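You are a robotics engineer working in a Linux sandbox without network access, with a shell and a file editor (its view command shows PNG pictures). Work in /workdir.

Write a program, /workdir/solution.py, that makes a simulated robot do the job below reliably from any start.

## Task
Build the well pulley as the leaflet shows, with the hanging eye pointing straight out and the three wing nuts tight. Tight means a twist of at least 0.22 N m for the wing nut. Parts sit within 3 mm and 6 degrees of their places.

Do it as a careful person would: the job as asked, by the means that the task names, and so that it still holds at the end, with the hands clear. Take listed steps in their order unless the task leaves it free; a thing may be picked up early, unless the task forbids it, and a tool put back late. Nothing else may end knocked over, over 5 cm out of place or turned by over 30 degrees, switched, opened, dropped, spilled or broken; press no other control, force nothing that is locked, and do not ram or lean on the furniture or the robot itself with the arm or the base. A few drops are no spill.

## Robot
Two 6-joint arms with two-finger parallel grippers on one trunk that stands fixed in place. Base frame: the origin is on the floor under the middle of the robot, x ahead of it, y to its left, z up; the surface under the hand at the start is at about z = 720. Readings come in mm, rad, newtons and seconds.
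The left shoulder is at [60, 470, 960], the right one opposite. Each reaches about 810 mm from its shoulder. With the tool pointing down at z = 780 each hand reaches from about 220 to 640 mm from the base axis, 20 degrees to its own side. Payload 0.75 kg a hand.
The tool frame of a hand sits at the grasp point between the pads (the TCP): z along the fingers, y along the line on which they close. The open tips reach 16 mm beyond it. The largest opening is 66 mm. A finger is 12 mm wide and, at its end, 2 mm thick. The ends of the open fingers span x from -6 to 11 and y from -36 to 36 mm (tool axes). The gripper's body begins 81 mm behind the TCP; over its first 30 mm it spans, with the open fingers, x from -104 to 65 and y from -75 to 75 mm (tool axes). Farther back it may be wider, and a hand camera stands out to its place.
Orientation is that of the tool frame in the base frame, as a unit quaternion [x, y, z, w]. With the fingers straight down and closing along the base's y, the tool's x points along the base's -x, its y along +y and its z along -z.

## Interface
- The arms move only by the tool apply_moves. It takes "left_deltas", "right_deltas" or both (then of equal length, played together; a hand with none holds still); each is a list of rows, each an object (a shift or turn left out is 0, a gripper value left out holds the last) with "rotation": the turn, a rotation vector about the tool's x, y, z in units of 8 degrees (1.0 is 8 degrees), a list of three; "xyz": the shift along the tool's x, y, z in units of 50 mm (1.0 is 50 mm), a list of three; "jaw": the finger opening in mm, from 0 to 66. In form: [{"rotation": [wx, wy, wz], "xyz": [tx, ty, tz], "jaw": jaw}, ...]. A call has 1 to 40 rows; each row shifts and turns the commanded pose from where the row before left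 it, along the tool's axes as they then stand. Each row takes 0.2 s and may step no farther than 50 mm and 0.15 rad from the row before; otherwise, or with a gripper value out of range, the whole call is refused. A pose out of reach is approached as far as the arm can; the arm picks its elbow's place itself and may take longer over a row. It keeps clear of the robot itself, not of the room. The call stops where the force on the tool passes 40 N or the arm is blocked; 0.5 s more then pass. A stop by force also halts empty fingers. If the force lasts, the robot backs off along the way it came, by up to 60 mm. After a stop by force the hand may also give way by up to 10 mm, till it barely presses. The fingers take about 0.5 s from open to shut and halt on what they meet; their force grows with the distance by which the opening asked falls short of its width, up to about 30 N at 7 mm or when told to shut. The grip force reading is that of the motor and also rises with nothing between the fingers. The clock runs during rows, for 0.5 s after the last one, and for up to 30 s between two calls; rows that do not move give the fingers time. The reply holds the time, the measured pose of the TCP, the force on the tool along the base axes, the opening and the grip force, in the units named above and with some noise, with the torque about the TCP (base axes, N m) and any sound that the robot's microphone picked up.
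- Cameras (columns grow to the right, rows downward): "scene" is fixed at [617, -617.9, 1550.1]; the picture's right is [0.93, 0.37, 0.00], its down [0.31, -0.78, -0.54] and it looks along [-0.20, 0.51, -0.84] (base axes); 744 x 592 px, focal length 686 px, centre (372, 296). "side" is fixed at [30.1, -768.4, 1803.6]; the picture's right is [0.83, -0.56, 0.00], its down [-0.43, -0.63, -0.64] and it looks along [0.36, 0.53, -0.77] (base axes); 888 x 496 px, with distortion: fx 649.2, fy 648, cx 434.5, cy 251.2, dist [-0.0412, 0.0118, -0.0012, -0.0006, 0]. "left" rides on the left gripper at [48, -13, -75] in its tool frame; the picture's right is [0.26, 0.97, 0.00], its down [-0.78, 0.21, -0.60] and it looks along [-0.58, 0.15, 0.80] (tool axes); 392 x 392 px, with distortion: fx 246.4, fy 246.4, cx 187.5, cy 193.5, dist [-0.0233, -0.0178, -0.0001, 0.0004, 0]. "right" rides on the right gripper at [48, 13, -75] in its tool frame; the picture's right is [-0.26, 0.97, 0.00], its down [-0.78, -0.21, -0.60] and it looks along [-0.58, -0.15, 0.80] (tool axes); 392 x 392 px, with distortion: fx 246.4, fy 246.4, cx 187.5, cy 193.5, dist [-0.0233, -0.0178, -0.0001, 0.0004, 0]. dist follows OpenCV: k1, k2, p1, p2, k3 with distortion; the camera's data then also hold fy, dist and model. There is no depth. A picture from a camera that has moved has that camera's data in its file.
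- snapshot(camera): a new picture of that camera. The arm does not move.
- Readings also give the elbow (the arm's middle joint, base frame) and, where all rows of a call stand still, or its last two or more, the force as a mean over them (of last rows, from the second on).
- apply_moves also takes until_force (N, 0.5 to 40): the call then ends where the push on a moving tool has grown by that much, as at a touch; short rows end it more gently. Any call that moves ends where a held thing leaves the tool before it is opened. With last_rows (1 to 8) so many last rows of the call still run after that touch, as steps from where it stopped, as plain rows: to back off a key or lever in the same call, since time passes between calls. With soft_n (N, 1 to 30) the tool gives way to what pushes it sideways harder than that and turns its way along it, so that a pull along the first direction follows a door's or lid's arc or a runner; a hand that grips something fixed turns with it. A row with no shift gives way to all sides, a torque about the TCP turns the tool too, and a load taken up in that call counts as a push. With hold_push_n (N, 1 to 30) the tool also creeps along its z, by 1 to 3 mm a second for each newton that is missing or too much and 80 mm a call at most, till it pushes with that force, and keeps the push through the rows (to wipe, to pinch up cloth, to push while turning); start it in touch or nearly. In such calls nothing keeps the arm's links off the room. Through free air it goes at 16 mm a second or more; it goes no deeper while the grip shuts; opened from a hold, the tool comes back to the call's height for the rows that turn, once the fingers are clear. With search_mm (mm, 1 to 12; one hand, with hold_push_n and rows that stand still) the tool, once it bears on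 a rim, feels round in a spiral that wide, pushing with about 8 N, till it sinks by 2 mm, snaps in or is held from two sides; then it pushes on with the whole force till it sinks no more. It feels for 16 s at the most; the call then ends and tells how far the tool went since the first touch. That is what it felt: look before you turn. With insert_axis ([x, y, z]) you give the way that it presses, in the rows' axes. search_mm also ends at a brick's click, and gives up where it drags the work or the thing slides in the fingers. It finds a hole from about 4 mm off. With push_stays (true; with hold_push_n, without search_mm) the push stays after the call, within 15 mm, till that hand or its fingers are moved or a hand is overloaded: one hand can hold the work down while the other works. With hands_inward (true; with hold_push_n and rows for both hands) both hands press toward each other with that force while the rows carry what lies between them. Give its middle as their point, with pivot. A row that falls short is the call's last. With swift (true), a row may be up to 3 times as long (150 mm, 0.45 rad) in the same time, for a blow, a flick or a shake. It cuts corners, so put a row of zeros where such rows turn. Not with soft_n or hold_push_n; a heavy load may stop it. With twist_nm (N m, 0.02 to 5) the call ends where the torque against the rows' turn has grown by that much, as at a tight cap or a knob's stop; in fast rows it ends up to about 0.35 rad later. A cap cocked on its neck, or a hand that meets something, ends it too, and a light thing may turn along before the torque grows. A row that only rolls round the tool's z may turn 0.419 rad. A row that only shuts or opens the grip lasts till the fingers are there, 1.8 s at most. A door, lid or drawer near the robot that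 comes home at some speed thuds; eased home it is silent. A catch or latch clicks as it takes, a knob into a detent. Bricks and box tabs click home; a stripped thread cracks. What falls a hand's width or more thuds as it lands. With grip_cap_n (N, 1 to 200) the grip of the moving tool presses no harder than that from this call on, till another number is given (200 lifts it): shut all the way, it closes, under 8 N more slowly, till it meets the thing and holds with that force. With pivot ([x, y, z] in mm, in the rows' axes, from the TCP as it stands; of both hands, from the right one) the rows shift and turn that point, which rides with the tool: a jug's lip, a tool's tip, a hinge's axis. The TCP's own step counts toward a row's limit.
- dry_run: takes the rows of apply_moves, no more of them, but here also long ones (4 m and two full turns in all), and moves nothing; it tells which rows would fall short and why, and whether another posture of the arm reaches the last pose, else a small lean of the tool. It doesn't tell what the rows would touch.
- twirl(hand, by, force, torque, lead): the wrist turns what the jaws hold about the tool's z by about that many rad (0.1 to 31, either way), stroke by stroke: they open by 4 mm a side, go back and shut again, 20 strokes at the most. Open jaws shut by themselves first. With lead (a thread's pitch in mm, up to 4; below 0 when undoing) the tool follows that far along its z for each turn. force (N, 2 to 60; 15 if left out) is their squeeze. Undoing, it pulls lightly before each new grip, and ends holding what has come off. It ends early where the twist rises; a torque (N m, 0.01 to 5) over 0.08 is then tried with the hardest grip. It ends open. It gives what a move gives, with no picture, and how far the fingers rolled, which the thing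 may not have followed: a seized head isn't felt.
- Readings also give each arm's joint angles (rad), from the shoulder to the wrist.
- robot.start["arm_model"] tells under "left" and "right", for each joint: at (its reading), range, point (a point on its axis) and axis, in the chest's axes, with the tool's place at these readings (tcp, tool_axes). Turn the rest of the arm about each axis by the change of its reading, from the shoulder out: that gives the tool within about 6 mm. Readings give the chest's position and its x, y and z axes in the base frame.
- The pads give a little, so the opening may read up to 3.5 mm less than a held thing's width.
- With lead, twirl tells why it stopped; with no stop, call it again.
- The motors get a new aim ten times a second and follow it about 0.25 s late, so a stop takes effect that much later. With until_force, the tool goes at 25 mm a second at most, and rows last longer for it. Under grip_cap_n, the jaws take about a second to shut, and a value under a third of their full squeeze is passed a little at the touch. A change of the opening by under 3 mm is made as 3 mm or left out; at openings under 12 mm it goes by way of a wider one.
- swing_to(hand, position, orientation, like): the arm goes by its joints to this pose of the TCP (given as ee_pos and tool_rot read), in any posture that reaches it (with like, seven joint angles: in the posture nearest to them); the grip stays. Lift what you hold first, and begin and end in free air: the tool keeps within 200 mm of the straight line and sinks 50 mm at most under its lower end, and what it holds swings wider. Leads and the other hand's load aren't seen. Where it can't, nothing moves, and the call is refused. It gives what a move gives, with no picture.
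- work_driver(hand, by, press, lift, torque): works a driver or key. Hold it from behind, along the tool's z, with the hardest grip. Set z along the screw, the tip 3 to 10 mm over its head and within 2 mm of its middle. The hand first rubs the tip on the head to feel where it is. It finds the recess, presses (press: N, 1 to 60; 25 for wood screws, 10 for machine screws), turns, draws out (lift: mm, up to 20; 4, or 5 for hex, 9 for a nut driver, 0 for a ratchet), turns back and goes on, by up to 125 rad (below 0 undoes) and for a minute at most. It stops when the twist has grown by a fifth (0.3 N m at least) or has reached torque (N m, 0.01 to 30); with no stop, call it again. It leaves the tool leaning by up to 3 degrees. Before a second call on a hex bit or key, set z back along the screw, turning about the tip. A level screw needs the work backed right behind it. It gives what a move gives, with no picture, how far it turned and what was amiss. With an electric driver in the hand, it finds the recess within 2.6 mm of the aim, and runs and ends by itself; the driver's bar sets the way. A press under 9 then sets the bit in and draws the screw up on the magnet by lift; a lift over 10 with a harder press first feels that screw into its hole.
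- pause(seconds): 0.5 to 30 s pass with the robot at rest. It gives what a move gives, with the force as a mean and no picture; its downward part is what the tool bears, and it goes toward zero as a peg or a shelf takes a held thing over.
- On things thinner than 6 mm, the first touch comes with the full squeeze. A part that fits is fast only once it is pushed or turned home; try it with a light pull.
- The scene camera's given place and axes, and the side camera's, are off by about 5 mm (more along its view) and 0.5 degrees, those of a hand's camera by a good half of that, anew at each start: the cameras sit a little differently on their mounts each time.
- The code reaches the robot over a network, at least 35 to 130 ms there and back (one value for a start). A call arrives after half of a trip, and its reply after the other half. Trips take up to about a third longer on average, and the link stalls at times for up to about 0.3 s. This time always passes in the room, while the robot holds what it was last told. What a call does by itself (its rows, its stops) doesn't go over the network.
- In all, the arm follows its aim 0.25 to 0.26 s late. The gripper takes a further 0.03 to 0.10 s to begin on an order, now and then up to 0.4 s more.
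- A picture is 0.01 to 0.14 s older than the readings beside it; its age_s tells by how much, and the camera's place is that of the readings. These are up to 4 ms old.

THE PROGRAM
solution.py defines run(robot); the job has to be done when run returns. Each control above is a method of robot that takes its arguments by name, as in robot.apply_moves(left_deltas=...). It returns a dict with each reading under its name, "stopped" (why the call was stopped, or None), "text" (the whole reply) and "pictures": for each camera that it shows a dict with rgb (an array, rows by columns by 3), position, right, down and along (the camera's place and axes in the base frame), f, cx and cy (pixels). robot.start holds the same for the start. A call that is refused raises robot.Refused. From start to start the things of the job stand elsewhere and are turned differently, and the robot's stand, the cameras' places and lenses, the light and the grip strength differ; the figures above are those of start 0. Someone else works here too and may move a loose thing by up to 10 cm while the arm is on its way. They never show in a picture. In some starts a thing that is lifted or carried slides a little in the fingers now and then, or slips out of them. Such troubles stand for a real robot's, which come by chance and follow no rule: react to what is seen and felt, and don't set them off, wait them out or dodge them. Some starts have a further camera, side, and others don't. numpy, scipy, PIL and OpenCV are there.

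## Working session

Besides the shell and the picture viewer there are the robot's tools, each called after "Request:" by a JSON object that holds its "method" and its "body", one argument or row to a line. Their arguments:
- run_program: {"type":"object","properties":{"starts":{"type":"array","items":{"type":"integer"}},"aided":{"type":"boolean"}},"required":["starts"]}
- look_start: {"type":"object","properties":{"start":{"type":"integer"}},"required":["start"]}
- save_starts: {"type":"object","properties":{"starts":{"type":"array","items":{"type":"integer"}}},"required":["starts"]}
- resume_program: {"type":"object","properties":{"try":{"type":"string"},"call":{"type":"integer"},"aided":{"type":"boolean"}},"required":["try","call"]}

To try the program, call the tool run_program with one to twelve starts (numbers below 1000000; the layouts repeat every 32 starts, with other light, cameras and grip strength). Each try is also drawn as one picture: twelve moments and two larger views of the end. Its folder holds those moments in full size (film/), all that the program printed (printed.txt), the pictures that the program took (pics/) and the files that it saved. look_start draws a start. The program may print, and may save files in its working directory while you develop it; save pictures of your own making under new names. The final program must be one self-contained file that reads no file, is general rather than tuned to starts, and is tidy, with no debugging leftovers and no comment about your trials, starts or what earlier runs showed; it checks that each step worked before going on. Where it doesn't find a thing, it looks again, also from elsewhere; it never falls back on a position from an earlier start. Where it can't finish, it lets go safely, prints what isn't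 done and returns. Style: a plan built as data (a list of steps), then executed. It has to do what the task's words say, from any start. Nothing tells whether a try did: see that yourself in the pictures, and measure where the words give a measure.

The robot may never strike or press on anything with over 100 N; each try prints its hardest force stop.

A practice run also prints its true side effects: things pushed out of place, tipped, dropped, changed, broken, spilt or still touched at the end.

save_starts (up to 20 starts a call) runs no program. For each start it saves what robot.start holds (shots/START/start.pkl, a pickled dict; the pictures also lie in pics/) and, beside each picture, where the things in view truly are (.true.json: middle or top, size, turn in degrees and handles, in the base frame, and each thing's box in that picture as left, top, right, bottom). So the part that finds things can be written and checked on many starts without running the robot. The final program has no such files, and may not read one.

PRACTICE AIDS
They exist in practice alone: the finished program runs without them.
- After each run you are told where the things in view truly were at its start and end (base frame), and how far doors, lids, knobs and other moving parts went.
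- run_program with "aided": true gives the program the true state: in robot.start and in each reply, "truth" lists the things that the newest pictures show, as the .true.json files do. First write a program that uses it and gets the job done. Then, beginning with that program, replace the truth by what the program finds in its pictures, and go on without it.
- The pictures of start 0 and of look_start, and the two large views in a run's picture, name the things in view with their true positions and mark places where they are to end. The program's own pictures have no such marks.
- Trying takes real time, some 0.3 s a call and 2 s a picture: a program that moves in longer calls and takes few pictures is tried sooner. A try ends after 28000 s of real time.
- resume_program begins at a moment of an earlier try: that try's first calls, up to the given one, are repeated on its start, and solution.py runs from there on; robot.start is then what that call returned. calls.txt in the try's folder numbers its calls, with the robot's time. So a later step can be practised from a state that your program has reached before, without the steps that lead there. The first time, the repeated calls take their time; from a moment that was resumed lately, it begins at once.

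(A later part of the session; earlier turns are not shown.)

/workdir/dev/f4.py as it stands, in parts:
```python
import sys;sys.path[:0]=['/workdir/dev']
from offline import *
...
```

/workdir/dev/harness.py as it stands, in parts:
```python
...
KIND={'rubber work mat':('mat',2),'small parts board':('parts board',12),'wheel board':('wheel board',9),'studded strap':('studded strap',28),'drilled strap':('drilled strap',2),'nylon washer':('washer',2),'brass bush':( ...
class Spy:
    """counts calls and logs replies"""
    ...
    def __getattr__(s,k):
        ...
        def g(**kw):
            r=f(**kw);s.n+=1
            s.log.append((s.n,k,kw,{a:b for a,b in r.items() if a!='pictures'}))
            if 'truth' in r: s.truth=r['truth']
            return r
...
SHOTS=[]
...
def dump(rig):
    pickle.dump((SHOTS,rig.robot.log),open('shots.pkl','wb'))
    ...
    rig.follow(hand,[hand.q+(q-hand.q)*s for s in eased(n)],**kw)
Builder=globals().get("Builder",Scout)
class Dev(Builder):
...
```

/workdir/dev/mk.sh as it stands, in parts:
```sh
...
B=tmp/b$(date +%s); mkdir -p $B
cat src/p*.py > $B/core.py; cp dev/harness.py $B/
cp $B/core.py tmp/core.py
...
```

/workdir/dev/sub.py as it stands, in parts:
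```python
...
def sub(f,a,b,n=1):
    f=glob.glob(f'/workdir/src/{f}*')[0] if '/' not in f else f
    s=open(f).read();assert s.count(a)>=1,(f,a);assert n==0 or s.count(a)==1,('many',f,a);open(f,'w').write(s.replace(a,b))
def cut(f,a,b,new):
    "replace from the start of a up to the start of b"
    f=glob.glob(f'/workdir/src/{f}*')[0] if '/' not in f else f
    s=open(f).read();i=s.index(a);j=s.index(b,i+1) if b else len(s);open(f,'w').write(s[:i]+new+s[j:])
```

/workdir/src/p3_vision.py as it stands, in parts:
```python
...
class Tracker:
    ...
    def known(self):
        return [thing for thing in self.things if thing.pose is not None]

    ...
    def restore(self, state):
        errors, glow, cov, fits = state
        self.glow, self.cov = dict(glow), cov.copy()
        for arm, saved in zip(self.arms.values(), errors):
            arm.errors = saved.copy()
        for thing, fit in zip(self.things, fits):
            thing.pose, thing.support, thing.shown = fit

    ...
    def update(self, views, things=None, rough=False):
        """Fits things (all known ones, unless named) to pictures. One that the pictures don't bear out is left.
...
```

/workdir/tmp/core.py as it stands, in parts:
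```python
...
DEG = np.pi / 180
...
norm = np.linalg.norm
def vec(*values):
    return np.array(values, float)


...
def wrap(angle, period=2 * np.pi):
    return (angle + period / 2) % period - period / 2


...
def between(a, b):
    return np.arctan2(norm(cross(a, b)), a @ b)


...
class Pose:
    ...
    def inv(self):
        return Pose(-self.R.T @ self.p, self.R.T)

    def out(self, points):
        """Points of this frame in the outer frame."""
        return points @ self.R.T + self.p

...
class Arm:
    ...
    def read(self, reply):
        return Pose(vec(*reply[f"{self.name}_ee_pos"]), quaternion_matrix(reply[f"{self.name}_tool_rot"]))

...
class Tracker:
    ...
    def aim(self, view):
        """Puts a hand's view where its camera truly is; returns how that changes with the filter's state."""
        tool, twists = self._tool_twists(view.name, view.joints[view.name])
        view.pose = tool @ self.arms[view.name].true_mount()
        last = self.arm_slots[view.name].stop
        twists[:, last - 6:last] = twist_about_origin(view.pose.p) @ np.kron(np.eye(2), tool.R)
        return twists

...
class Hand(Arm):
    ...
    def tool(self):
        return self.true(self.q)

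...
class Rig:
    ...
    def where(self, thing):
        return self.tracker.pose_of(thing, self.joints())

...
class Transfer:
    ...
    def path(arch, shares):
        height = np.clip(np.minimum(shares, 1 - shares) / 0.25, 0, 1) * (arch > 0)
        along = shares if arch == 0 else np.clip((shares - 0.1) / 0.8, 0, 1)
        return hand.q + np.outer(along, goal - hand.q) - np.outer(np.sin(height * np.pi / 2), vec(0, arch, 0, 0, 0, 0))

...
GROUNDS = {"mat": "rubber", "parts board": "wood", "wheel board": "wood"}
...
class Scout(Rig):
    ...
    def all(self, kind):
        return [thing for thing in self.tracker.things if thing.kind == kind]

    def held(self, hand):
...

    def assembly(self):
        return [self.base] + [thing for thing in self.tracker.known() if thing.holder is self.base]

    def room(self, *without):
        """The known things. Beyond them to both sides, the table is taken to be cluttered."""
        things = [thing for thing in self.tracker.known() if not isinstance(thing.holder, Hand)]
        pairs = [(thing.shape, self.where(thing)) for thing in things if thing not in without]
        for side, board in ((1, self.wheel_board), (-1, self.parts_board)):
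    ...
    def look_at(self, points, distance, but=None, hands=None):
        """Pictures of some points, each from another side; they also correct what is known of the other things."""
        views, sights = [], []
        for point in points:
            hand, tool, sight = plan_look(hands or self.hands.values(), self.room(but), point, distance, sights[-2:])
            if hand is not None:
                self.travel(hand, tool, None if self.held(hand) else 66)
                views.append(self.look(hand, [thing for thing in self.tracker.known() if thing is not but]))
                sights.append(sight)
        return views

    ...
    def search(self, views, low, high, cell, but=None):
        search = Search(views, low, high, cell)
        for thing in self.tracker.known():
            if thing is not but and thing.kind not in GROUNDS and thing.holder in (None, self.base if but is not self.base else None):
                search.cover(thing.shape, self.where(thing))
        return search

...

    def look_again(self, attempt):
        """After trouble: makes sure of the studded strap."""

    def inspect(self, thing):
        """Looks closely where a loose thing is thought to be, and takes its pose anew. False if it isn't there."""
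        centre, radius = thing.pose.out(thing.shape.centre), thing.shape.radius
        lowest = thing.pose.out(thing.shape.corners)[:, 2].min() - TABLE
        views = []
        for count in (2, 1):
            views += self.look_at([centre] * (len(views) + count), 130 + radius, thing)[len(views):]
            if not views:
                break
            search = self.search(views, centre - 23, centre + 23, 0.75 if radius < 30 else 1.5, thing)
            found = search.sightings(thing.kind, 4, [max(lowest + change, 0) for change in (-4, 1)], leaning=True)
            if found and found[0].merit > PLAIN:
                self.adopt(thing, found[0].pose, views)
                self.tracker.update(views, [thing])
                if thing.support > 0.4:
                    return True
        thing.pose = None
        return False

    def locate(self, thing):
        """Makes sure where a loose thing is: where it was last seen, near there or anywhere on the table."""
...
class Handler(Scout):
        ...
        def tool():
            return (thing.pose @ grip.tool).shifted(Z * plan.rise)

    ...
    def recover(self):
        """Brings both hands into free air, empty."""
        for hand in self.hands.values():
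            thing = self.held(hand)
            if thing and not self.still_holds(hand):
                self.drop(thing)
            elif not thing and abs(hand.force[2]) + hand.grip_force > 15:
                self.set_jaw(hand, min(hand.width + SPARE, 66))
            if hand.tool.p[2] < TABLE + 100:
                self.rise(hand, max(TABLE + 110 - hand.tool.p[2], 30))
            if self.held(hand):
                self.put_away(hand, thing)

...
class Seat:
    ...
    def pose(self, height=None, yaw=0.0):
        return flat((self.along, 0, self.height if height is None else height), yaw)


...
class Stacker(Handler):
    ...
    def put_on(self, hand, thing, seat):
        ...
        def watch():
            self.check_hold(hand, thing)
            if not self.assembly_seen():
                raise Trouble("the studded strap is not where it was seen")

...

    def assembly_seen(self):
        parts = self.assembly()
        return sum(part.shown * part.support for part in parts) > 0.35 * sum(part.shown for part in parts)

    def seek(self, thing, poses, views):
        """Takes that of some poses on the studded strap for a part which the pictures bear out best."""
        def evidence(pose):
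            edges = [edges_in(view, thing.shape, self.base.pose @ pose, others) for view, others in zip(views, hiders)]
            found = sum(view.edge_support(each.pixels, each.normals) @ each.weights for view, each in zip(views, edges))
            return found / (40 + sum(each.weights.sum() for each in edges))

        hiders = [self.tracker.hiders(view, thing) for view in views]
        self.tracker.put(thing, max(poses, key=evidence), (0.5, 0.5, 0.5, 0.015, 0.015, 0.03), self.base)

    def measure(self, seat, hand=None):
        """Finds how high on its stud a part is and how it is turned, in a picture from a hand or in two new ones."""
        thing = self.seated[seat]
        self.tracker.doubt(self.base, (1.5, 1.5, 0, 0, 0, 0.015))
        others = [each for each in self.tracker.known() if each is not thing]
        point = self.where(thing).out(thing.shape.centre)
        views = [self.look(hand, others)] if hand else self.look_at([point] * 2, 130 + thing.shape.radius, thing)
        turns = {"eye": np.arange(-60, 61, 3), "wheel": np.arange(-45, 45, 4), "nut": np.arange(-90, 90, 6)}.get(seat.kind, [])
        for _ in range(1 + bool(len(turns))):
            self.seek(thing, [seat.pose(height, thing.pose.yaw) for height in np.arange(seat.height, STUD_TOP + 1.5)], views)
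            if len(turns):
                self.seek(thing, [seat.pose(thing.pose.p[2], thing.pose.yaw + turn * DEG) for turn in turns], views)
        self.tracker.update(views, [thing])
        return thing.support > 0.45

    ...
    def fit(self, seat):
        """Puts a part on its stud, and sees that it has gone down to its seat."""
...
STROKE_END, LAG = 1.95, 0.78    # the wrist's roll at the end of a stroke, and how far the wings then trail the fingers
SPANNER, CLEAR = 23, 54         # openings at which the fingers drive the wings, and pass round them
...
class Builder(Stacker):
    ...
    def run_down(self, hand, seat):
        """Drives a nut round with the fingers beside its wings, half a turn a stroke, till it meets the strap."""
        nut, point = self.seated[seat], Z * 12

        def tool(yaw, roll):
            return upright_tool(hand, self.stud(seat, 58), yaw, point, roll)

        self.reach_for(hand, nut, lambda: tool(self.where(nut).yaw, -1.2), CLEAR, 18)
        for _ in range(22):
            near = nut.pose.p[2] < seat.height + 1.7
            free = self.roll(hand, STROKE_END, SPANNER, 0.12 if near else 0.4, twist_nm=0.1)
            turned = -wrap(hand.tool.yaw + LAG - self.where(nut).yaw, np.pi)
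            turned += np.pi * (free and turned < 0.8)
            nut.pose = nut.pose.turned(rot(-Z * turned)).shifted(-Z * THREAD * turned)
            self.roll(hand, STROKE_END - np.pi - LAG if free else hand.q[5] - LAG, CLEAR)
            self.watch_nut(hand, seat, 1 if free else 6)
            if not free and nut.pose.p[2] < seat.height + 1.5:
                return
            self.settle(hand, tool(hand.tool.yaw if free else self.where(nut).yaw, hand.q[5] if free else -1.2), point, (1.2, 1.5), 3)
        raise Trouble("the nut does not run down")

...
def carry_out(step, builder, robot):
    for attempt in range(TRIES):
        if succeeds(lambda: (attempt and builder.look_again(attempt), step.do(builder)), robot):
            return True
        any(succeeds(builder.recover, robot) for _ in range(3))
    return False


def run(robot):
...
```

```bash
cd /workdir; ls runs/018_start21/pics | sed -n 9,14p; python3 - <<'EOF'
import sys;sys.path.insert(0,'/workdir/dev')
from sub import *
cut('p7','    def look_again(self, attempt):','    def inspect(','')
sub('p7','''    def assembly(self):
        return [self.base] + [thing for thing in self.tracker.known() if thing.holder is self.base]
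''','''    def assembly(self):
        return [self.base] + [thing for thing in self.tracker.known() if thing.holder is self.base]

    def others(self, but):
        """The known things, but for one and what it carries."""
        return [thing for thing in self.tracker.known() if but is None or but not in (thing, thing.holder)]
''')
sub('p7','self.look(hand, [thing for thing in self.tracker.known() if thing is not but])','self.look(hand, self.others(but))')
sub('p7','''        for thing in self.tracker.known():
            if thing is not but and thing.kind not in GROUNDS and thing.holder in (None, self.base if but is not self.base else None):''','''        for thing in self.others(but):
            if thing.kind not in GROUNDS and not isinstance(thing.holder, Hand):''')
sub('p7','''        return [thing for thing in self.tracker.things if thing.kind == kind]
''','''        return [thing for thing in self.tracker.things if thing.kind == kind]
''')
sub('p3','''        return [thing for thing in self.things if thing.pose is not None]''','''        return [thing for thing in self.things if thing.pose is not None and getattr(thing.holder, "pose", 0) is not None]''')
sub('p9a','''        others = [each for each in self.tracker.known() if each is not thing]
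''','')
sub('p9a','[self.look(hand, others)]','[self.look(hand, self.others(thing))]')
sub('p9a','''    def seek(self''','''    def look_again(self):
        """Makes sure where the studded strap is, with what is on it."""
        if self.base.pose is not None:
            views = self.look_at([self.base.pose.p + Z * 25] * 2, 210, self.base)
            before, fits = self.tracker.state(), []
            for doubt in (2, 6, 12):
                self.tracker.restore(before)
                self.tracker.doubt(self.base, (doubt, doubt, 0, 0, 0, doubt / 70))
                self.tracker.update(views, self.assembly())
                fits.append((self.assembly_support(), self.tracker.state()))
            support, state = max(fits, key=lambda fit: fit[0])
            self.tracker.restore(state)
            if support > 0.5:
                return
        if self.mat.pose is not None:
            self.locate(self.base)

    def seek(self''')
sub('p9a','''    def assembly_seen(self):
        parts = self.assembly()
        return sum(part.shown * part.support for part in parts) > 0.35 * sum(part.shown for part in parts)
''','''    def assembly_support(self):
        parts = self.assembly()
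        return sum(part.shown * part.support for part in parts) / (1 + sum(part.shown for part in parts))
''')
sub('p9a','if not self.assembly_seen():','if self.assembly_support() < 0.33:')
sub('p9b','if not self.assembly_seen():','if self.assembly_support() < 0.33:')
sub('p9c','builder.look_again(attempt)','builder.look_again()')
sub('p8','elif not thing and abs(hand.force[2]) + hand.grip_force > 15:','elif not thing and hand.grip_force > 5:')
sub('p9b','''            free = self.roll(hand, STROKE_END, SPANNER, 0.12 if near else 0.4, twist_nm=0.1)
            turned = -wrap(hand.tool.yaw + LAG - self.where(nut).yaw, np.pi)
            turned += np.pi * (free and turned < 0.8)
''','''            wings = hand.q[5] - wrap(self.where(nut).yaw - hand.tool.yaw, np.pi)
            free = self.roll(hand, STROKE_END, SPANNER, 0.12 if near else 0.4, twist_nm=0.1)
            turned = max(hand.q[5] - LAG - wings, 0)
''')
# harness
s=open('dev/harness.py').read()
i=s.index('Builder=globals()')
s=s[:i]+'''
import copy,builtins,traceback
LOG=None
def log(*a):
    LOG.write(' '.join(str(x) for x in a).replace('np.float64','')+'\\n');LOG.flush()
def near_truth(rig,thing):
    T=[t for t in getattr(rig.robot,'truth',None) or [] if KIND.get(t['name'],[0])[0]==thing.kind]
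    if not T or thing.pose is None: return ''
    c=rig.where(thing).out(thing.shape.centre);t=min(T,key=lambda t:norm(vec(*t['centre'])-c))
    return 'TRUE%s y%.0f t%s'%(np.array(t['centre']).astype(int),t['yaw'],t['tilt'])
def desc(rig,t):
    if t.pose is None: return t.kind+' None'
    p=rig.where(t);return '%s %s y%.0f t%.0f s%.2f %s'%(t.kind,p.out(t.shape.centre).round().astype(int),p.yaw/DEG,p.tilt/DEG,t.support,near_truth(rig,t))
def rel(rig,t,seat):
    p=rig.base.pose.inv()@rig.where(t);return '%s y%.0f t%.1f s%.2f'%(p.p-X*seat.along,p.yaw/DEG,p.tilt/DEG,t.support)
class Dev(Builder):
    def L(s,*a): log('[%d|%d]'%(s.robot.n,len(SHOTS)),*a)
    def view(s,hand):
        v=Builder.view(s,hand);w=copy.copy(v);w._ridges=w.colour=w.rgb=w.free=None
        SHOTS.append([w,[(t.kind,s.where(t)) for t in s.tracker.known()],hand.tool,s.robot.n]);s.last_view=v;return v
    def reshot(s,hand):
        SHOTS[-1][0].pose=s.last_view.pose;SHOTS[-1][1:3]=[(t.kind,s.where(t)) for t in s.tracker.known()],hand.tool
    def look(s,hand,things=None):
        v=Builder.look(s,hand,things);s.reshot(hand);return v
    def check_hold(s,hand,thing):
        p=thing.pose
        try: Builder.check_hold(s,hand,thing)
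        finally:
            if thing.holder is hand:
                s.tracker.aim(s.last_view);s.reshot(hand);c=thing.shape.centre;d=norm(p.out(c)-thing.pose.out(c));a=between(p.axis,thing.pose.axis)/DEG
                if d>1.5 or a>4 or thing.support<.55: s.L('  hold moved %.1f mm %.0f deg s%.2f w%.1f'%(d,a,thing.support,hand.width))
    def survey(s):
        Builder.survey(s)
        for t in s.tracker.things[4:]: s.L('  ',desc(s,t))
    def inspect(s,thing):
        r=Builder.inspect(s,thing);s.L(' inspect',desc(s,thing));return r
    def look_over(s,*a):
        s.L(' look_over');return Builder.look_over(s,*a)
    def raster(s,n):
        s.L(' raster',n);return Builder.raster(s,n)
    def plan(s,thing,goals,limit=12.):
        t0=time.process_time();p=Builder.plan(s,thing,goals,limit)
        s.L(' plan',len(goals.costs),'%.1fs'%(time.process_time()-t0),p and '%s cost %.2f w%d tilt %.0f rise %.1f'%(p.hand.name,p.cost,p.grip.width,between((thing.pose@p.like@p.grip.tool).axis,-Z)/DEG,p.rise));return p
    def take(s,thing,plan,*a):
        Builder.take(s,thing,plan,*a);s.L(' took w%.1f'%plan.hand.width,desc(s,thing))
    def let_go(s,hand,thing):
        s.L(' let go',desc(s,thing),'F%.0f handtilt %.0f'%(hand.force[2],between(hand.tool.axis,-Z)/DEG));Builder.let_go(s,hand,thing)
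    def put_on(s,hand,thing,seat):
        s.putting=thing,seat
        try: Builder.put_on(s,hand,thing,seat)
        finally: s.putting=None
    putting=None
    def lower(s,hand,*a):
        r=Builder.lower(s,hand,*a)
        if s.putting: s.L('  lowered left %.1f F%.0f'%(r,hand.force[2]),rel(s,*s.putting))
        elif r>1.5: s.L('  lowered left %.1f F%.0f'%(r,hand.force[2]))
        return r
    def measure(s,seat,hand=None):
        r=Builder.measure(s,seat,hand);t=s.seated[seat];s.L(' measure',bool(hand),rel(s,t,seat),near_truth(s,t));s.reshot(hand or s.right);return r
    def press_home(s,seat): s.L(' PRESS');Builder.press_home(s,seat)
    def roll(s,hand,to,jaw,*a,**k):
        r=Builder.roll(s,hand,to,jaw,*a,**k)
        if jaw==SPANNER or not r: s.rolled='q5 %.2f T%.2f w%.1f %s'%(hand.q[5],-hand.torque@hand.tool.axis,hand.width,s.reply['stopped'] or '')
        if not r: s.L('  roll',jaw,s.rolled)
        return r
    rolled=''
    def watch_nut(s,hand,seat,*a):
        try: Builder.watch_nut(s,hand,seat,*a)
        finally: t=s.seated[seat];s.L('  nut',rel(s,t,seat),near_truth(s,t),s.rolled[:22],'base y%.0f'%(s.base.pose.yaw/DEG));s.rolled=''
    def wrench(s,hand,seat):
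        n=len(s.robot.log)
        try: return Builder.wrench(s,hand,seat)
        finally:
            h=hand.name;R=[r for _,k,_,r in s.robot.log[n:] if k=='apply_moves' and r[h+'_finger_force']>5]
            s.L('  wrench tilt %.0f'%(between(hand.tool.axis,-Z)/DEG),' '.join('%.0f/%.2f/%.0f/%.0f'%(r[h+'_joint angles'][-1]/DEG,-vec(*r[h+'_wrist_torque'])@hand.read(r).axis,r[h+'_ft_force'][2],r[h+'_grip_width']) for r in R))
    def recover(s):
        s.L(' recover');Builder.recover(s)
def dev_run(robot,plan=None,cls=None,rig=None):
    """the program's own run, with a logging builder"""
    global LOG
    LOG=open('log.txt','w');spy=rig.robot if rig else Spy(robot);made=[];troubles=[]
    def make(r):
        made.append(rig or (cls or Dev)(r));return made[0]
    def say(t):
        made[0].L(('TROUBLE'+t if t[0]==' ' else t),'t%.0f cpu%.0f'%(made[0].reply.get('time',0),time.process_time()))
        if t[0]==' ': troubles.append('%d:%s'%(spy.n,t.strip()[:70]))
        if t[:3]=='Not': troubles.append(t[:60])
    core.Builder,core.print=make,say
    if plan: core.PLAN=plan
    try: core.run(spy)
    except Exception:
        log(traceback.format_exc());troubles.append(traceback.format_exc()[-500:])
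    finally:
        dump(made[0]);print('calls',spy.n,'cpu %.0f'%time.process_time(),troubles[:12],{s.along:round(float(t),2) for s,t in made[0].twists.items()})
def truth_now(rig,*names):
    return [(t['name'].split()[-1],t['centre'],t['yaw'],t['tilt']) for t in rig.robot.truth if any(n in t['name'] for n in names)]
'''
s=s.replace("s.log.append((s.n,k,kw,{a:b for a,b in r.items() if a!='pictures'}))","s.log.append((s.n,k,kw,{a:b for a,b in r.items() if a not in('pictures','text')}))\n            if any(w in r['text'] for w in('heard','sound','microphone')) and LOG: log('   SOUND',s.n,r['text'][-120:].replace('\\n',' '))")
open('dev/harness.py','w').write(s)
open('exp/full.py','w').write("def run(robot): dev_run(robot)\n")
EOF
dev/mk.sh exp/full.py
```

```text
004_left.json
004_left.png
006_left.json
006_left.png
009_left.json
009_left.png
```

Request:
{"method": "run_program", "body": {
  "starts": [21,4,3],
  "aided": true
}}

```text
start 21: the program ran to its end; ended at 1131 s after 687 calls; force stops 0; side effects: none; picture: runs/020_start21/film.png
truly, at the start (base frame, mm): studded strap middle [465.0, -25.0, 753.0], turned -90.0 degrees; nylon washer middle [410.0, -290.0, 739.0], turned -90.0 degrees; nylon washer middle [410.0, -348.0, 739.0], turned -90.0 degrees; brass bush middle [504.0, -192.0, 733.0], turned 145.0 degrees; pulley wheel middle [426.0, 184.0, 742.0], turned 115.0 degrees; spacer sleeve middle [418.0, -208.0, 747.0], turned 124.0 degrees; hanging eye middle [480.0, -319.0, 745.0], turned -90.0 degrees; drilled strap middle [430.0, 329.0, 739.0], turned 0.0 degrees; wing nut middle [343.0, -232.0, 739.0], turned -90.0 degrees; wing nut middle [370.0, -356.0, 735.0], turned 85.0 degrees; wing nut middle [462.0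, -401.0, 726.0], turned 44.0 degrees; rubber work mat middle [465.0, -25.0, 722.0], turned -90.0 degrees; wheel board middle [430.0, 259.0, 729.0], turned -90.0 degrees; small parts board middle [415.0, -290.0, 732.0], turned -90.0 degrees; leaflet middle [650.0, -10.0, 853.0], turned -90.0 degrees; blue t-shirt middle [463.0, -656.0, 765.0], its own corners (two of the hem, then the upper outer ends) [[563.0, -700.0, 722.0], [530.0, -681.0, 721.0], [560.0, -616.0, 750.0], [560.0, -631.0, 724.0]], the middle of its top edge [405.0, -634.0, 798.0], 12% lying open
truly, at the end (base frame, mm): studded strap middle [463.0, -33.0, 753.0], turned -85.0 degrees; nylon washer middle [464.0, -32.0, 762.0], turned 92.0 degrees; pulley wheel middle [464.0, -32.0, 746.0], turned 168.0 degrees; spacer sleeve middle [456.0, 41.0, 747.0], turned 99.0 degrees; hanging eye middle [473.0, -134.0, 747.0], turned -84.0 degrees; drilled strap middle [464.0, -32.0, 766.0], turned 95.0 degrees; wing nut middle [470.0, -106.0, 778.0], turned 22.0 degrees; wing nut middle [370.0, -357.0, 735.0], turned 85.0 degrees; wing nut middle [462.0, -401.0, 726.0], turned 44.0 degrees; small parts board middle [415.0, -291.0, 732.0], turned -90.0 degrees; wheel board middle [430.0, 259.0, 729.0], turned -90.0 degrees; blue t-shirt middle [463.0, -656.0, 765.0], its own corners (two of the hem, then the upper outer ends) [[563.0, -700.0, 722.0], [530.0, -681.0, 721.0], [560.0, -616.0, 750.0], [560.0, -631.0, 724.0]], the middle of its top edge [405.0, -634.0, 798.0], 12% lying open; low wooden stool middle [613.0, 600.0, 790.0], turned -93.0 degrees
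calls 687 cpu 83 ['122:the right hand stopped: stopped in row 10 (right hand): the held thing', '477:the eye is not seen on its seat', '648:the fingers shut to 7.0 mm on the nut', '656:the nut is not where it was seen', '662:the nut is not where it was seen', '668:the nut is not where it was seen', '674:the nut is not where it was seen', '680:the nut is not where it was seen', '686:the nut is not where it was seen', 'Not done: tighten the wing nut over the eye; start a wing nu'] {75.0: 0.04}

start 4: the program ran to its end; ended at 1089 s after 692 calls; force stops 1, the hardest at 40 N; side effects: none; picture: runs/020_start4/film.png
truly, at the start (base frame, mm): studded strap middle [554.0, -31.0, 753.0], turned -90.0 degrees; nylon washer middle [510.0, -290.0, 739.0], turned -90.0 degrees; nylon washer middle [510.0, -348.0, 739.0], turned -90.0 degrees; brass bush middle [399.0, -178.0, 728.0], turned 25.0 degrees; pulley wheel middle [531.0, 213.0, 742.0], turned -90.0 degrees; spacer sleeve middle [595.0, -250.0, 747.0], turned -110.0 degrees; hanging eye middle [580.0, -319.0, 745.0], turned -90.0 degrees; drilled strap middle [531.0, 328.0, 739.0], turned 0.0 degrees; wing nut middle [454.0, -219.0, 735.0], turned -163.0 degrees; wing nut middle [443.0, -290.0, 739.0], turned -90.0 degrees; wing nut middle [443.0, -348.0, 739.0], turned -90.0 degrees; small parts board middle [515.0, -290.0, 732.0], turned -90.0 degrees; rubber work mat middle [554.0, -31.0, 722.0], turned -90.0 degrees; blue t-shirt middle [564.0, -656.0, 765.0], its own corners (two of the hem, then the upper outer ends) [[663.0, -700.0, 722.0], [630.0, -681.0, 721.0], [660.0, -616.0, 750.0], [661.0, -631.0, 724.0]], the middle of its top edge [505.0, -634.0, 798.0], 12%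 lying open; wheel board middle [531.0, 258.0, 729.0], turned -90.0 degrees; leaflet middle [750.0, -10.0, 853.0], turned -90.0 degrees
truly, at the end (base frame, mm): studded strap middle [496.0, -38.0, 753.0], turned -91.0 degrees; nylon washer middle [496.0, -38.0, 731.0], turned -56.0 degrees; nylon washer middle [496.0, -38.0, 762.0], turned -32.0 degrees; brass bush middle [496.0, -38.0, 746.0], turned 148.0 degrees; pulley wheel middle [496.0, -38.0, 746.0], turned -62.0 degrees; spacer sleeve middle [497.0, 36.0, 747.0], turned -110.0 degrees; hanging eye middle [496.0, -141.0, 747.0], turned -88.0 degrees; drilled strap middle [496.0, -39.0, 766.0], turned -91.0 degrees; wing nut middle [453.0, -219.0, 735.0], turned -163.0 degrees; wing nut middle [495.0, -112.0, 786.0], turned -135.0 degrees; wing nut middle [441.0, -348.0, 739.0], turned -90.0 degrees; small parts board middle [513.0, -290.0, 732.0], turned -90.0 degrees; wheel board middle [531.0, 258.0, 729.0], turned -90.0 degrees; blue t-shirt middle [564.0, -656.0, 765.0], its own corners (two of the hem, then the upper outer ends) [[663.0, -700.0, 722.0], [630.0, -681.0, 721.0], [660.0, -616.0, 750.0], [661.0, -631.0, 724.0]], the middle of its top edge [505.0, -634.0, 798.0], 12% lying open
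calls 692 cpu 82 ['62:the right hand stopped: stopped in row 5 (right hand): the force on th', '655:the nut is not where it was seen', '661:the nut is not where it was seen', '667:the nut is not where it was seen', '673:the nut is not where it was seen', '679:the nut is not where it was seen', '685:the nut is not where it was seen', '691:the nut is not where it was seen', 'Not done: tighten the wing nut over the eye; start a wing nu'] {}

start 3: the program ran to its end; ended at 1791 s after 1100 calls; force stops 0; side effects: none; picture: runs/020_start3/film.png
truly, at the start (base frame, mm): studded strap middle [422.0, -42.0, 753.0], turned -90.0 degrees; nylon washer middle [410.0, -290.0, 739.0], turned -90.0 degrees; nylon washer middle [410.0, -348.0, 739.0], turned -90.0 degrees; brass bush middle [311.0, -229.0, 742.0], turned -142.0 degrees; pulley wheel middle [428.0, 240.0, 742.0], turned 96.0 degrees; spacer sleeve middle [356.0, -245.0, 747.0], turned -4.0 degrees; hanging eye middle [480.0, -319.0, 745.0], turned -90.0 degrees; drilled strap middle [397.0, 351.0, 739.0], turned 3.0 degrees; wing nut middle [537.0, -236.0, 726.0], turned 99.0 degrees; wing nut middle [343.0, -290.0, 739.0], turned -90.0 degrees; wing nut middle [343.0, -348.0, 739.0], turned -90.0 degrees; rubber work mat middle [422.0, -42.0, 722.0], turned -90.0 degrees; small parts board middle [415.0, -290.0, 732.0], turned -90.0 degrees; leaflet middle [650.0, -10.0, 853.0], turned -90.0 degrees; wheel board middle [401.0, 281.0, 729.0], turned -87.0 degrees; blue t-shirt middle [464.0, -656.0, 765.0], its own corners (two of the hem, then the upper outer ends) [[563.0, -700.0, 722.0], [530.0, -681.0, 721.0], [560.0, -616.0, 750.0], [561.0, -631.0, 724.0]], the middle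 of its top edge [405.0, -634.0, 798.0], 12% lying open
truly, at the end (base frame, mm): studded strap middle [421.0, -53.0, 753.0], turned -125.0 degrees; nylon washer middle [420.0, -53.0, 731.0], turned -159.0 degrees; nylon washer middle [420.0, -53.0, 762.0], turned 22.0 degrees; brass bush middle [420.0, -53.0, 746.0], turned -60.0 degrees; pulley wheel middle [420.0, -53.0, 746.0], turned 76.0 degrees; spacer sleeve middle [464.0, 7.0, 746.0], turned 39.0 degrees; hanging eye middle [362.0, -136.0, 747.0], turned -124.0 degrees; drilled strap middle [421.0, -52.0, 766.0], turned 55.0 degrees; wing nut middle [537.0, -236.0, 726.0], turned 99.0 degrees; wing nut middle [421.0, -53.0, 778.0], turned -60.0 degrees; wing nut middle [378.0, -113.0, 778.0], turned -14.0 degrees; small parts board middle [415.0, -290.0, 732.0], turned -90.0 degrees; wheel board middle [401.0, 281.0, 729.0], turned -87.0 degrees; blue t-shirt middle [464.0, -656.0, 765.0], its own corners (two of the hem, then the upper outer ends) [[563.0, -700.0, 722.0], [530.0, -681.0, 721.0], [560.0, -616.0, 750.0], [561.0, -631.0, 724.0]], the middle of its top edge [405.0, -634.0, 798.0], 12% lying open; low wooden stool middle [613.0, 600.0, 790.0], turned -93.0 degrees
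calls 1100 cpu 112 ['459:the eye is not seen on its seat', '777:the right hand stopped: stopped in row 1 (right hand): the held thing ', '834:the right hand stopped: stopped in row 3 (right hand): the held thing ', '895:the right hand stopped: stopped in row 3 (right hand): the held thing ', '1022:the pulley is not where it was seen', '1079:the nut is not where it was seen', '1089:the nut is not where it was seen', '1099:the nut is not where it was seen', 'Not done: tighten the wing nut over the wheel; start a wing '] {75.0: 0.5, 0: 0.32}
```

```bash
cd /workdir; cut -c1-330 runs/020_start21/log.txt | grep -v "lowered left -\?0\.[0-6]" | head -150
```

```text
[0|0]  raster 0
[26|12]  look_over
[37|17]    studded strap [460 -26 752] y-90 t0 s0.83 TRUE[465 -25 753] y-90 t0
[37|17]    drilled strap [424 328 740] y1 t1 s0.00 TRUE[430 329 739] y0 t0
[37|17]    wheel [421 183 743] y23 t1 s0.00 TRUE[426 184 742] y115 t1
[37|17]    eye [ 474 -318  746] y-90 t5 s0.00 TRUE[ 480 -319  745] y-90 t5
[37|17]    washer [ 404 -347  741] y-0 t0 s0.00 TRUE[ 410 -348  739] y-90 t0
[37|17]    washer [ 404 -290  741] y-8 t0 s0.00 TRUE[ 410 -290  739] y-90 t0
[37|17]    bush [ 498 -192  735] y4 t0 s0.00 TRUE[ 504 -192  733] y145 t0
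[37|17]    sleeve [ 412 -208  747] y-2 t0 s0.00 TRUE[ 418 -208  747] y124 t0
[37|17]    nut [ 455 -401  727] y45 t117 s0.00 TRUE[ 462 -401  726] y44 t117
[37|17]    nut [ 338 -231  744] y90 t0 s0.00 TRUE[ 343 -232  739] y-90 t0
[37|17]    nut [ 364 -355  737] y83 t117 s0.00 TRUE[ 370 -356  735] y85 t117
[37|17] Done: find the kit. t98 cpu32
[41|19]  inspect studded strap [460 -26 752] y-90 t0 s0.90 TRUE[465 -25 753] y-90 t0
[41|19] Done: lay the studded strap on the mat. t124 cpu32
[45|21]  inspect washer [ 404 -290  740] y-1 t1 s0.95 TRUE[ 410 -290  739] y-90 t0
[45|21]  plan 24 0.8s right cost 0.49 w28 tilt 6 rise 0.0
[58|25]  took w26.0 washer [ 403 -289  783] y-106 t1 s0.93 TRUE[ 410 -290  782] y-91 t0
[101|28]  let go washer [459 -26 735] y-45 t0 s0.61 TRUE[465 -25 733] y-30 t0 F4 handtilt 7
[104|29]  measure True [ 0.5 -0.5  4.7] y45 t0.0 s0.64 TRUE[465 -25 731] y-30 t0
[104|29] Done: put a washer on the middle stud. t211 cpu36
[108|31]  inspect bush [ 498 -192  735] y-10 t0 s0.66 TRUE[ 504 -192  733] y145 t0
[108|31]  plan 24 2.0s right cost 0.66 w16 tilt 12 rise 0.0
[122|34] TROUBLE  the right hand stopped: stopped in row 10 (right hand): the held thing left the tool; the commanded pose is now the measured one t245 cpu39
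[122|34]  recover
[133|38]  inspect bush [ 498 -189  734] y7 t1 s0.75 TRUE[ 504 -188  733] y157 t0
[133|38]  plan 24 2.0s right cost 0.64 w16 tilt 12 rise 0.0
[154|42]   hold moved 3.4 mm 1 deg s0.85 w14.6
[154|42]  took w14.6 bush [ 496 -188  774] y23 t2 s0.85 TRUE[ 504 -189  775] y157 t0
[170|44]   lowered left 2.9 F7 [-1.8  0.5 51.9] y90 t0.4 s1.00
[185|45]   lowered left -1.0 F3 [ 0.2 -0.3  7. ] y90 t0.3 s0.89
[185|45]  let go bush [459 -26 745] y-0 t0 s0.89 TRUE[464 -29 747] y134 t2 F3 handtilt 13
[188|46]  measure True [ 0.1 -0.1  7.9] y90 t0.2 s0.79 TRUE[464 -28 746] y134 t0
[188|46] Done: put the bush on the middle stud. t357 cpu45
[193|48]  inspect wheel [420 183 743] y25 t2 s0.81 TRUE[426 184 742] y115 t1
[193|48]  plan 24 0.1s left cost 0.42 w30 tilt 16 rise 0.0
[209|52]  took w29.4 wheel [419 185 782] y113 t2 s0.80 TRUE[424 186 781] y114 t2
[230|55]   lowered left -1.5 F1 [ 0.9  0.9 38.5] y-105 t0.5 s0.78
[251|57]   lowered left 1.3 F5 [1.5 1.4 9.3] y-105 t0.6 s0.81
[251|57]  let go wheel [461 -31 747] y165 t1 s0.81 TRUE[466 -30 746] y165 t0 F5 handtilt 18
[254|58]  measure True [ 0.4 -0.4  8.9] y-104 t0.3 s0.89 TRUE[465 -30 746] y166 t0
[254|58] Done: put the wheel on the bush. t452 cpu49
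[260|60]  inspect washer [ 403 -348  740] y1 t0 s0.84 TRUE[ 410 -348  739] y-90 t0
[260|60]  plan 24 0.9s right cost 0.51 w28 tilt 12 rise 0.0
[274|64]   hold moved 1.7 mm 5 deg s0.90 w26.0
[274|64]  took w26.0 washer [ 403 -348  784] y-104 t6 s0.90 TRUE[ 410 -348  784] y-90 t0
[297|67]  let go washer [459 -30 767] y75 t0 s0.96 TRUE[466 -30 766] y89 t7 F2 handtilt 18
[300|68]  measure True [ 0.3  0.1 36. ] y165 t0.1 s0.81 TRUE[466 -30 762] y89 t0
[300|68] Done: put the second washer on the middle stud. t525 cpu53
[304|70]  inspect sleeve [ 411 -209  746] y4 t0 s0.92 TRUE[ 418 -208  747] y124 t0
[304|70]  plan 24 0.7s right cost 1.13 w16 tilt 24 rise 0.0
[320|74]   hold moved 2.4 mm 8 deg s0.82 w14.8
[320|74]  took w14.8 sleeve [ 410 -207  790] y6 t8 s0.82 TRUE[ 418 -208  789] y123 t1
[322|75]   hold moved 1.4 mm 8 deg s0.88 w14.8
[338|76]   lowered left 7.1 F10 [-1.9  1.3 56.1] y75 t0.6 s0.91
[354|79]   lowered left 42.1 F1 [-0.9  0.6 46.1] y75 t0.7 s0.85
[354|79]  let go sleeve [458  44 788] y-15 t1 s0.85 TRUE[463  44 788] y100 t0 F1 handtilt 26
[357|80]  measure True [ 0.2 -0.1  3.8] y75 t0.4 s0.89 TRUE[463  44 747] y94 t0
[357|80] Done: put the sleeve on one end stud. t596 cpu56
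[361|82]  inspect eye [ 473 -318  745] y-90 t6 s0.80 TRUE[ 480 -320  745] y-90 t6
[361|82]  plan 1 0.1s right cost 0.02 w21 tilt 1 rise 0.0
[377|86]  took w20.2 eye [ 472 -320  786] y-90 t5 s0.94 TRUE[ 479 -321  786] y-90 t6
[425|89]  let go eye [ 460 -133  746] y-89 t0 s0.82 TRUE[ 466 -134  746] y-89 t1 F4 handtilt 5
[428|90]  measure True [-0.3 -0.3  4.1] y-3 t0.1 s0.59 TRUE[ 466 -134  746] y-89 t1
[428|90] Done: put the eye on the other end stud. t678 cpu58
[433|92]  inspect drilled strap [424 328 739] y0 t0 s0.86 TRUE[430 329 739] y0 t0
[433|92]  plan 2 0.1s left cost 0.85 w44 tilt 24 rise 0.0
[447|96]  took w43.7 drilled strap [421 329 779] y-180 t0 s0.91 TRUE[426 330 779] y0 t1
[468|99]  let go drilled strap [460 -34 766] y-89 t0 s0.95 TRUE[465 -32 766] y91 t0 F4 handtilt 24
[471|100]  measure True [ 0.1  0.7 38.9] y0 t0.1 s0.99 TRUE[465 -32 766] y91 t0
[471|100] Done: put the drilled strap on the studs. t741 cpu60
[477|102]  measure False [0.5 0.5 6.8] y3 t0.9 s0.42 TRUE[ 466 -134  746] y-89 t1
[477|102] TROUBLE  the eye is not seen on its seat t763 cpu61
[477|102]  recover
[486|106]  measure False [-0.9 -0.3  4.1] y1 t0.8 s0.55 TRUE[ 466 -134  746] y-89 t1
[486|106] Done: point the eye straight out. t786 cpu64
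[490|108]  inspect nut [ 336 -232  740] y90 t0 s0.83 TRUE[ 343 -232  739] y-90 t0
[490|108]  plan 24 0.1s right cost 0.00 w39 tilt 0 rise 0.0
[506|112]  took w38.9 nut [ 335 -234  785] y-91 t0 s0.90 TRUE[ 342 -234  785] y-90 t0
[518|114]   lowered left 3.2 F11 [-1.   0.1 52.2] y60 t0.1 s0.68
[519|115]  let go nut [ 459 -107  787] y-29 t0 s0.68 TRUE[ 466 -106  786] y-29 t0 F11 handtilt 0
[522|116]  measure True [-0.5 -0.6 52.9] y60 t0.3 s0.75 TRUE[ 466 -106  786] y-29 t0
[522|116] Done: start a wing nut over the eye. t842 cpu68
[537|120]   nut [-0.7 -0.3 51.3] y-112 t0.1 s0.57 TRUE[ 466 -106  785] y160 t0 q5 1.94 T0.03 w23.0  base y-89
[542|121]   nut [-0.8 -0.1 50.6] y69 t0.2 s0.70 TRUE[ 466 -106  784] y-20 t0 q5 1.94 T0.07 w23.5  base y-89
[547|122]   nut [-0.9 -0.1 50. ] y-114 t0.1 s0.60 TRUE[ 466 -106  784] y155 t0 q5 1.94 T0.06 w23.2  base y-89
[553|123]   nut [-0.9 -0.1 49.4] y66 t0.3 s0.71 TRUE[ 466 -106  783] y-24 t0 q5 1.95 T0.01 w23.8  base y-89
[559|124]   nut [-0.9 -0.1 48.8] y-110 t0.2 s0.71 TRUE[ 466 -106  783] y160 t0 q5 1.93 T0.02 w23.2  base y-89
[564|125]   nut [-0.9 -0.  48.2] y67 t0.3 s0.73 TRUE[ 466 -106  782] y-22 t0 q5 1.95 T0.06 w24.1  base y-89
[569|126]   nut [-0.9 -0.  47.6] y-110 t0.2 s0.74 TRUE[ 466 -106  781] y160 t0 q5 1.94 T0.07 w23.2  base y-89
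[573|127]   nut [-0.9 -0.  46.7] y60 t0.2 s0.53 TRUE[ 466 -106  781] y-17 t0 q5 1.94 T0.08 w23.8  base y-89
[576|128]   nut [-0.9  0.  46.1] y-108 t0.1 s0.72 TRUE[ 466 -106  780] y162 t0 q5 1.93 T0.06 w23.0  base y-89
[579|129]   nut [-0.9 -0.  45.2] y60 t0.2 s0.54 TRUE[ 466 -106  779] y-17 t0 q5 1.94 T0.04 w23.2  base y-90
[583|130]   nut [-1.  -0.  44.5] y-115 t0.1 s0.47 TRUE[ 465 -106  779] y165 t0 q5 1.94 T0.09 w23.5  base y-89
[586|131]   nut [-1.  -0.  43.7] y65 t0.1 s0.46 TRUE[ 465 -106  778] y-15 t0 q5 1.95 T0.05 w22.7  base y-89
[588|131]   roll 23 q5 -0.89 T0.02 w22.7 stopped in row 11 (right hand): the torque grew by the amount asked; the commanded pose is now the measured one
[590|132]   nut [-1.  -0.1 43.6] y48 t0.1 s0.34 TRUE[ 464 -107  778] y-33 t0 q5 -0.89 T0.02 w22.7 s base y-91
[592|133]   nut [-1.1 -0.1 43.7] y57 t0.2 s0.60 TRUE[ 464 -107  778] y-33 t0  base y-91
[640|134]   nut [-1.1 -0.1 43.7] y17 t0.2 s0.19 TRUE[ 466 -104  778] y-43 t0  base y-91
[640|134]   wrench tilt 2 -15/-0.01/2/39 -15/0.00/4/39 -15/0.01/7/39 -15/0.07/8/39 -15/0.09/11/39 -15/0.09/13/39 -15/0.11/15/39 -15/0.11/17/39 -14/0.17/18/39 -12/0.19/15/39 -9/0.21/16/39 -8/0.24/15/39 -8/0.26/16/39 -7/0.25/14/39 -6/0.32/15/39 -6/0.29/17/39 -4/0.28/12/39 -4/0.28/16/39 -3/0.26/14/39 -2/0.26/14/39 -1/0.28/16/39 -0/
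[642|135]   nut [-1.1 -0.1 43.7] y17 t0.2 s0.27 TRUE[ 466 -104  778] y-43 t0  base y-91
[648|135]   wrench tilt 0 25/0.01/-1/7
[648|135] TROUBLE  the fingers shut to 7.0 mm on the nut t1028 cpu72
[648|135]  recover
[656|138] TROUBLE  the nut is not where it was seen t1046 cpu74
[656|138]  recover
[662|141] TROUBLE  the nut is not where it was seen t1061 cpu76
[662|141]  recover
[668|144] TROUBLE  the nut is not where it was seen t1077 cpu78
[668|144]  recover
[674|147] TROUBLE  the nut is not where it was seen t1092 cpu79
[674|147]  recover
[680|150] TROUBLE  the nut is not where it was seen t1107 cpu81
[680|150]  recover
[686|153] TROUBLE  the nut is not where it was seen t1123 cpu83
[686|153]  recover
[687|153] Not done: tighten the wing nut over the eye; start a wing nut over the wheel; tighten the wing nut over the wheel; start a wing nut over the sleeve; tighten the wing nut over the sleeve; check the pulley. t1131 cpu83
```

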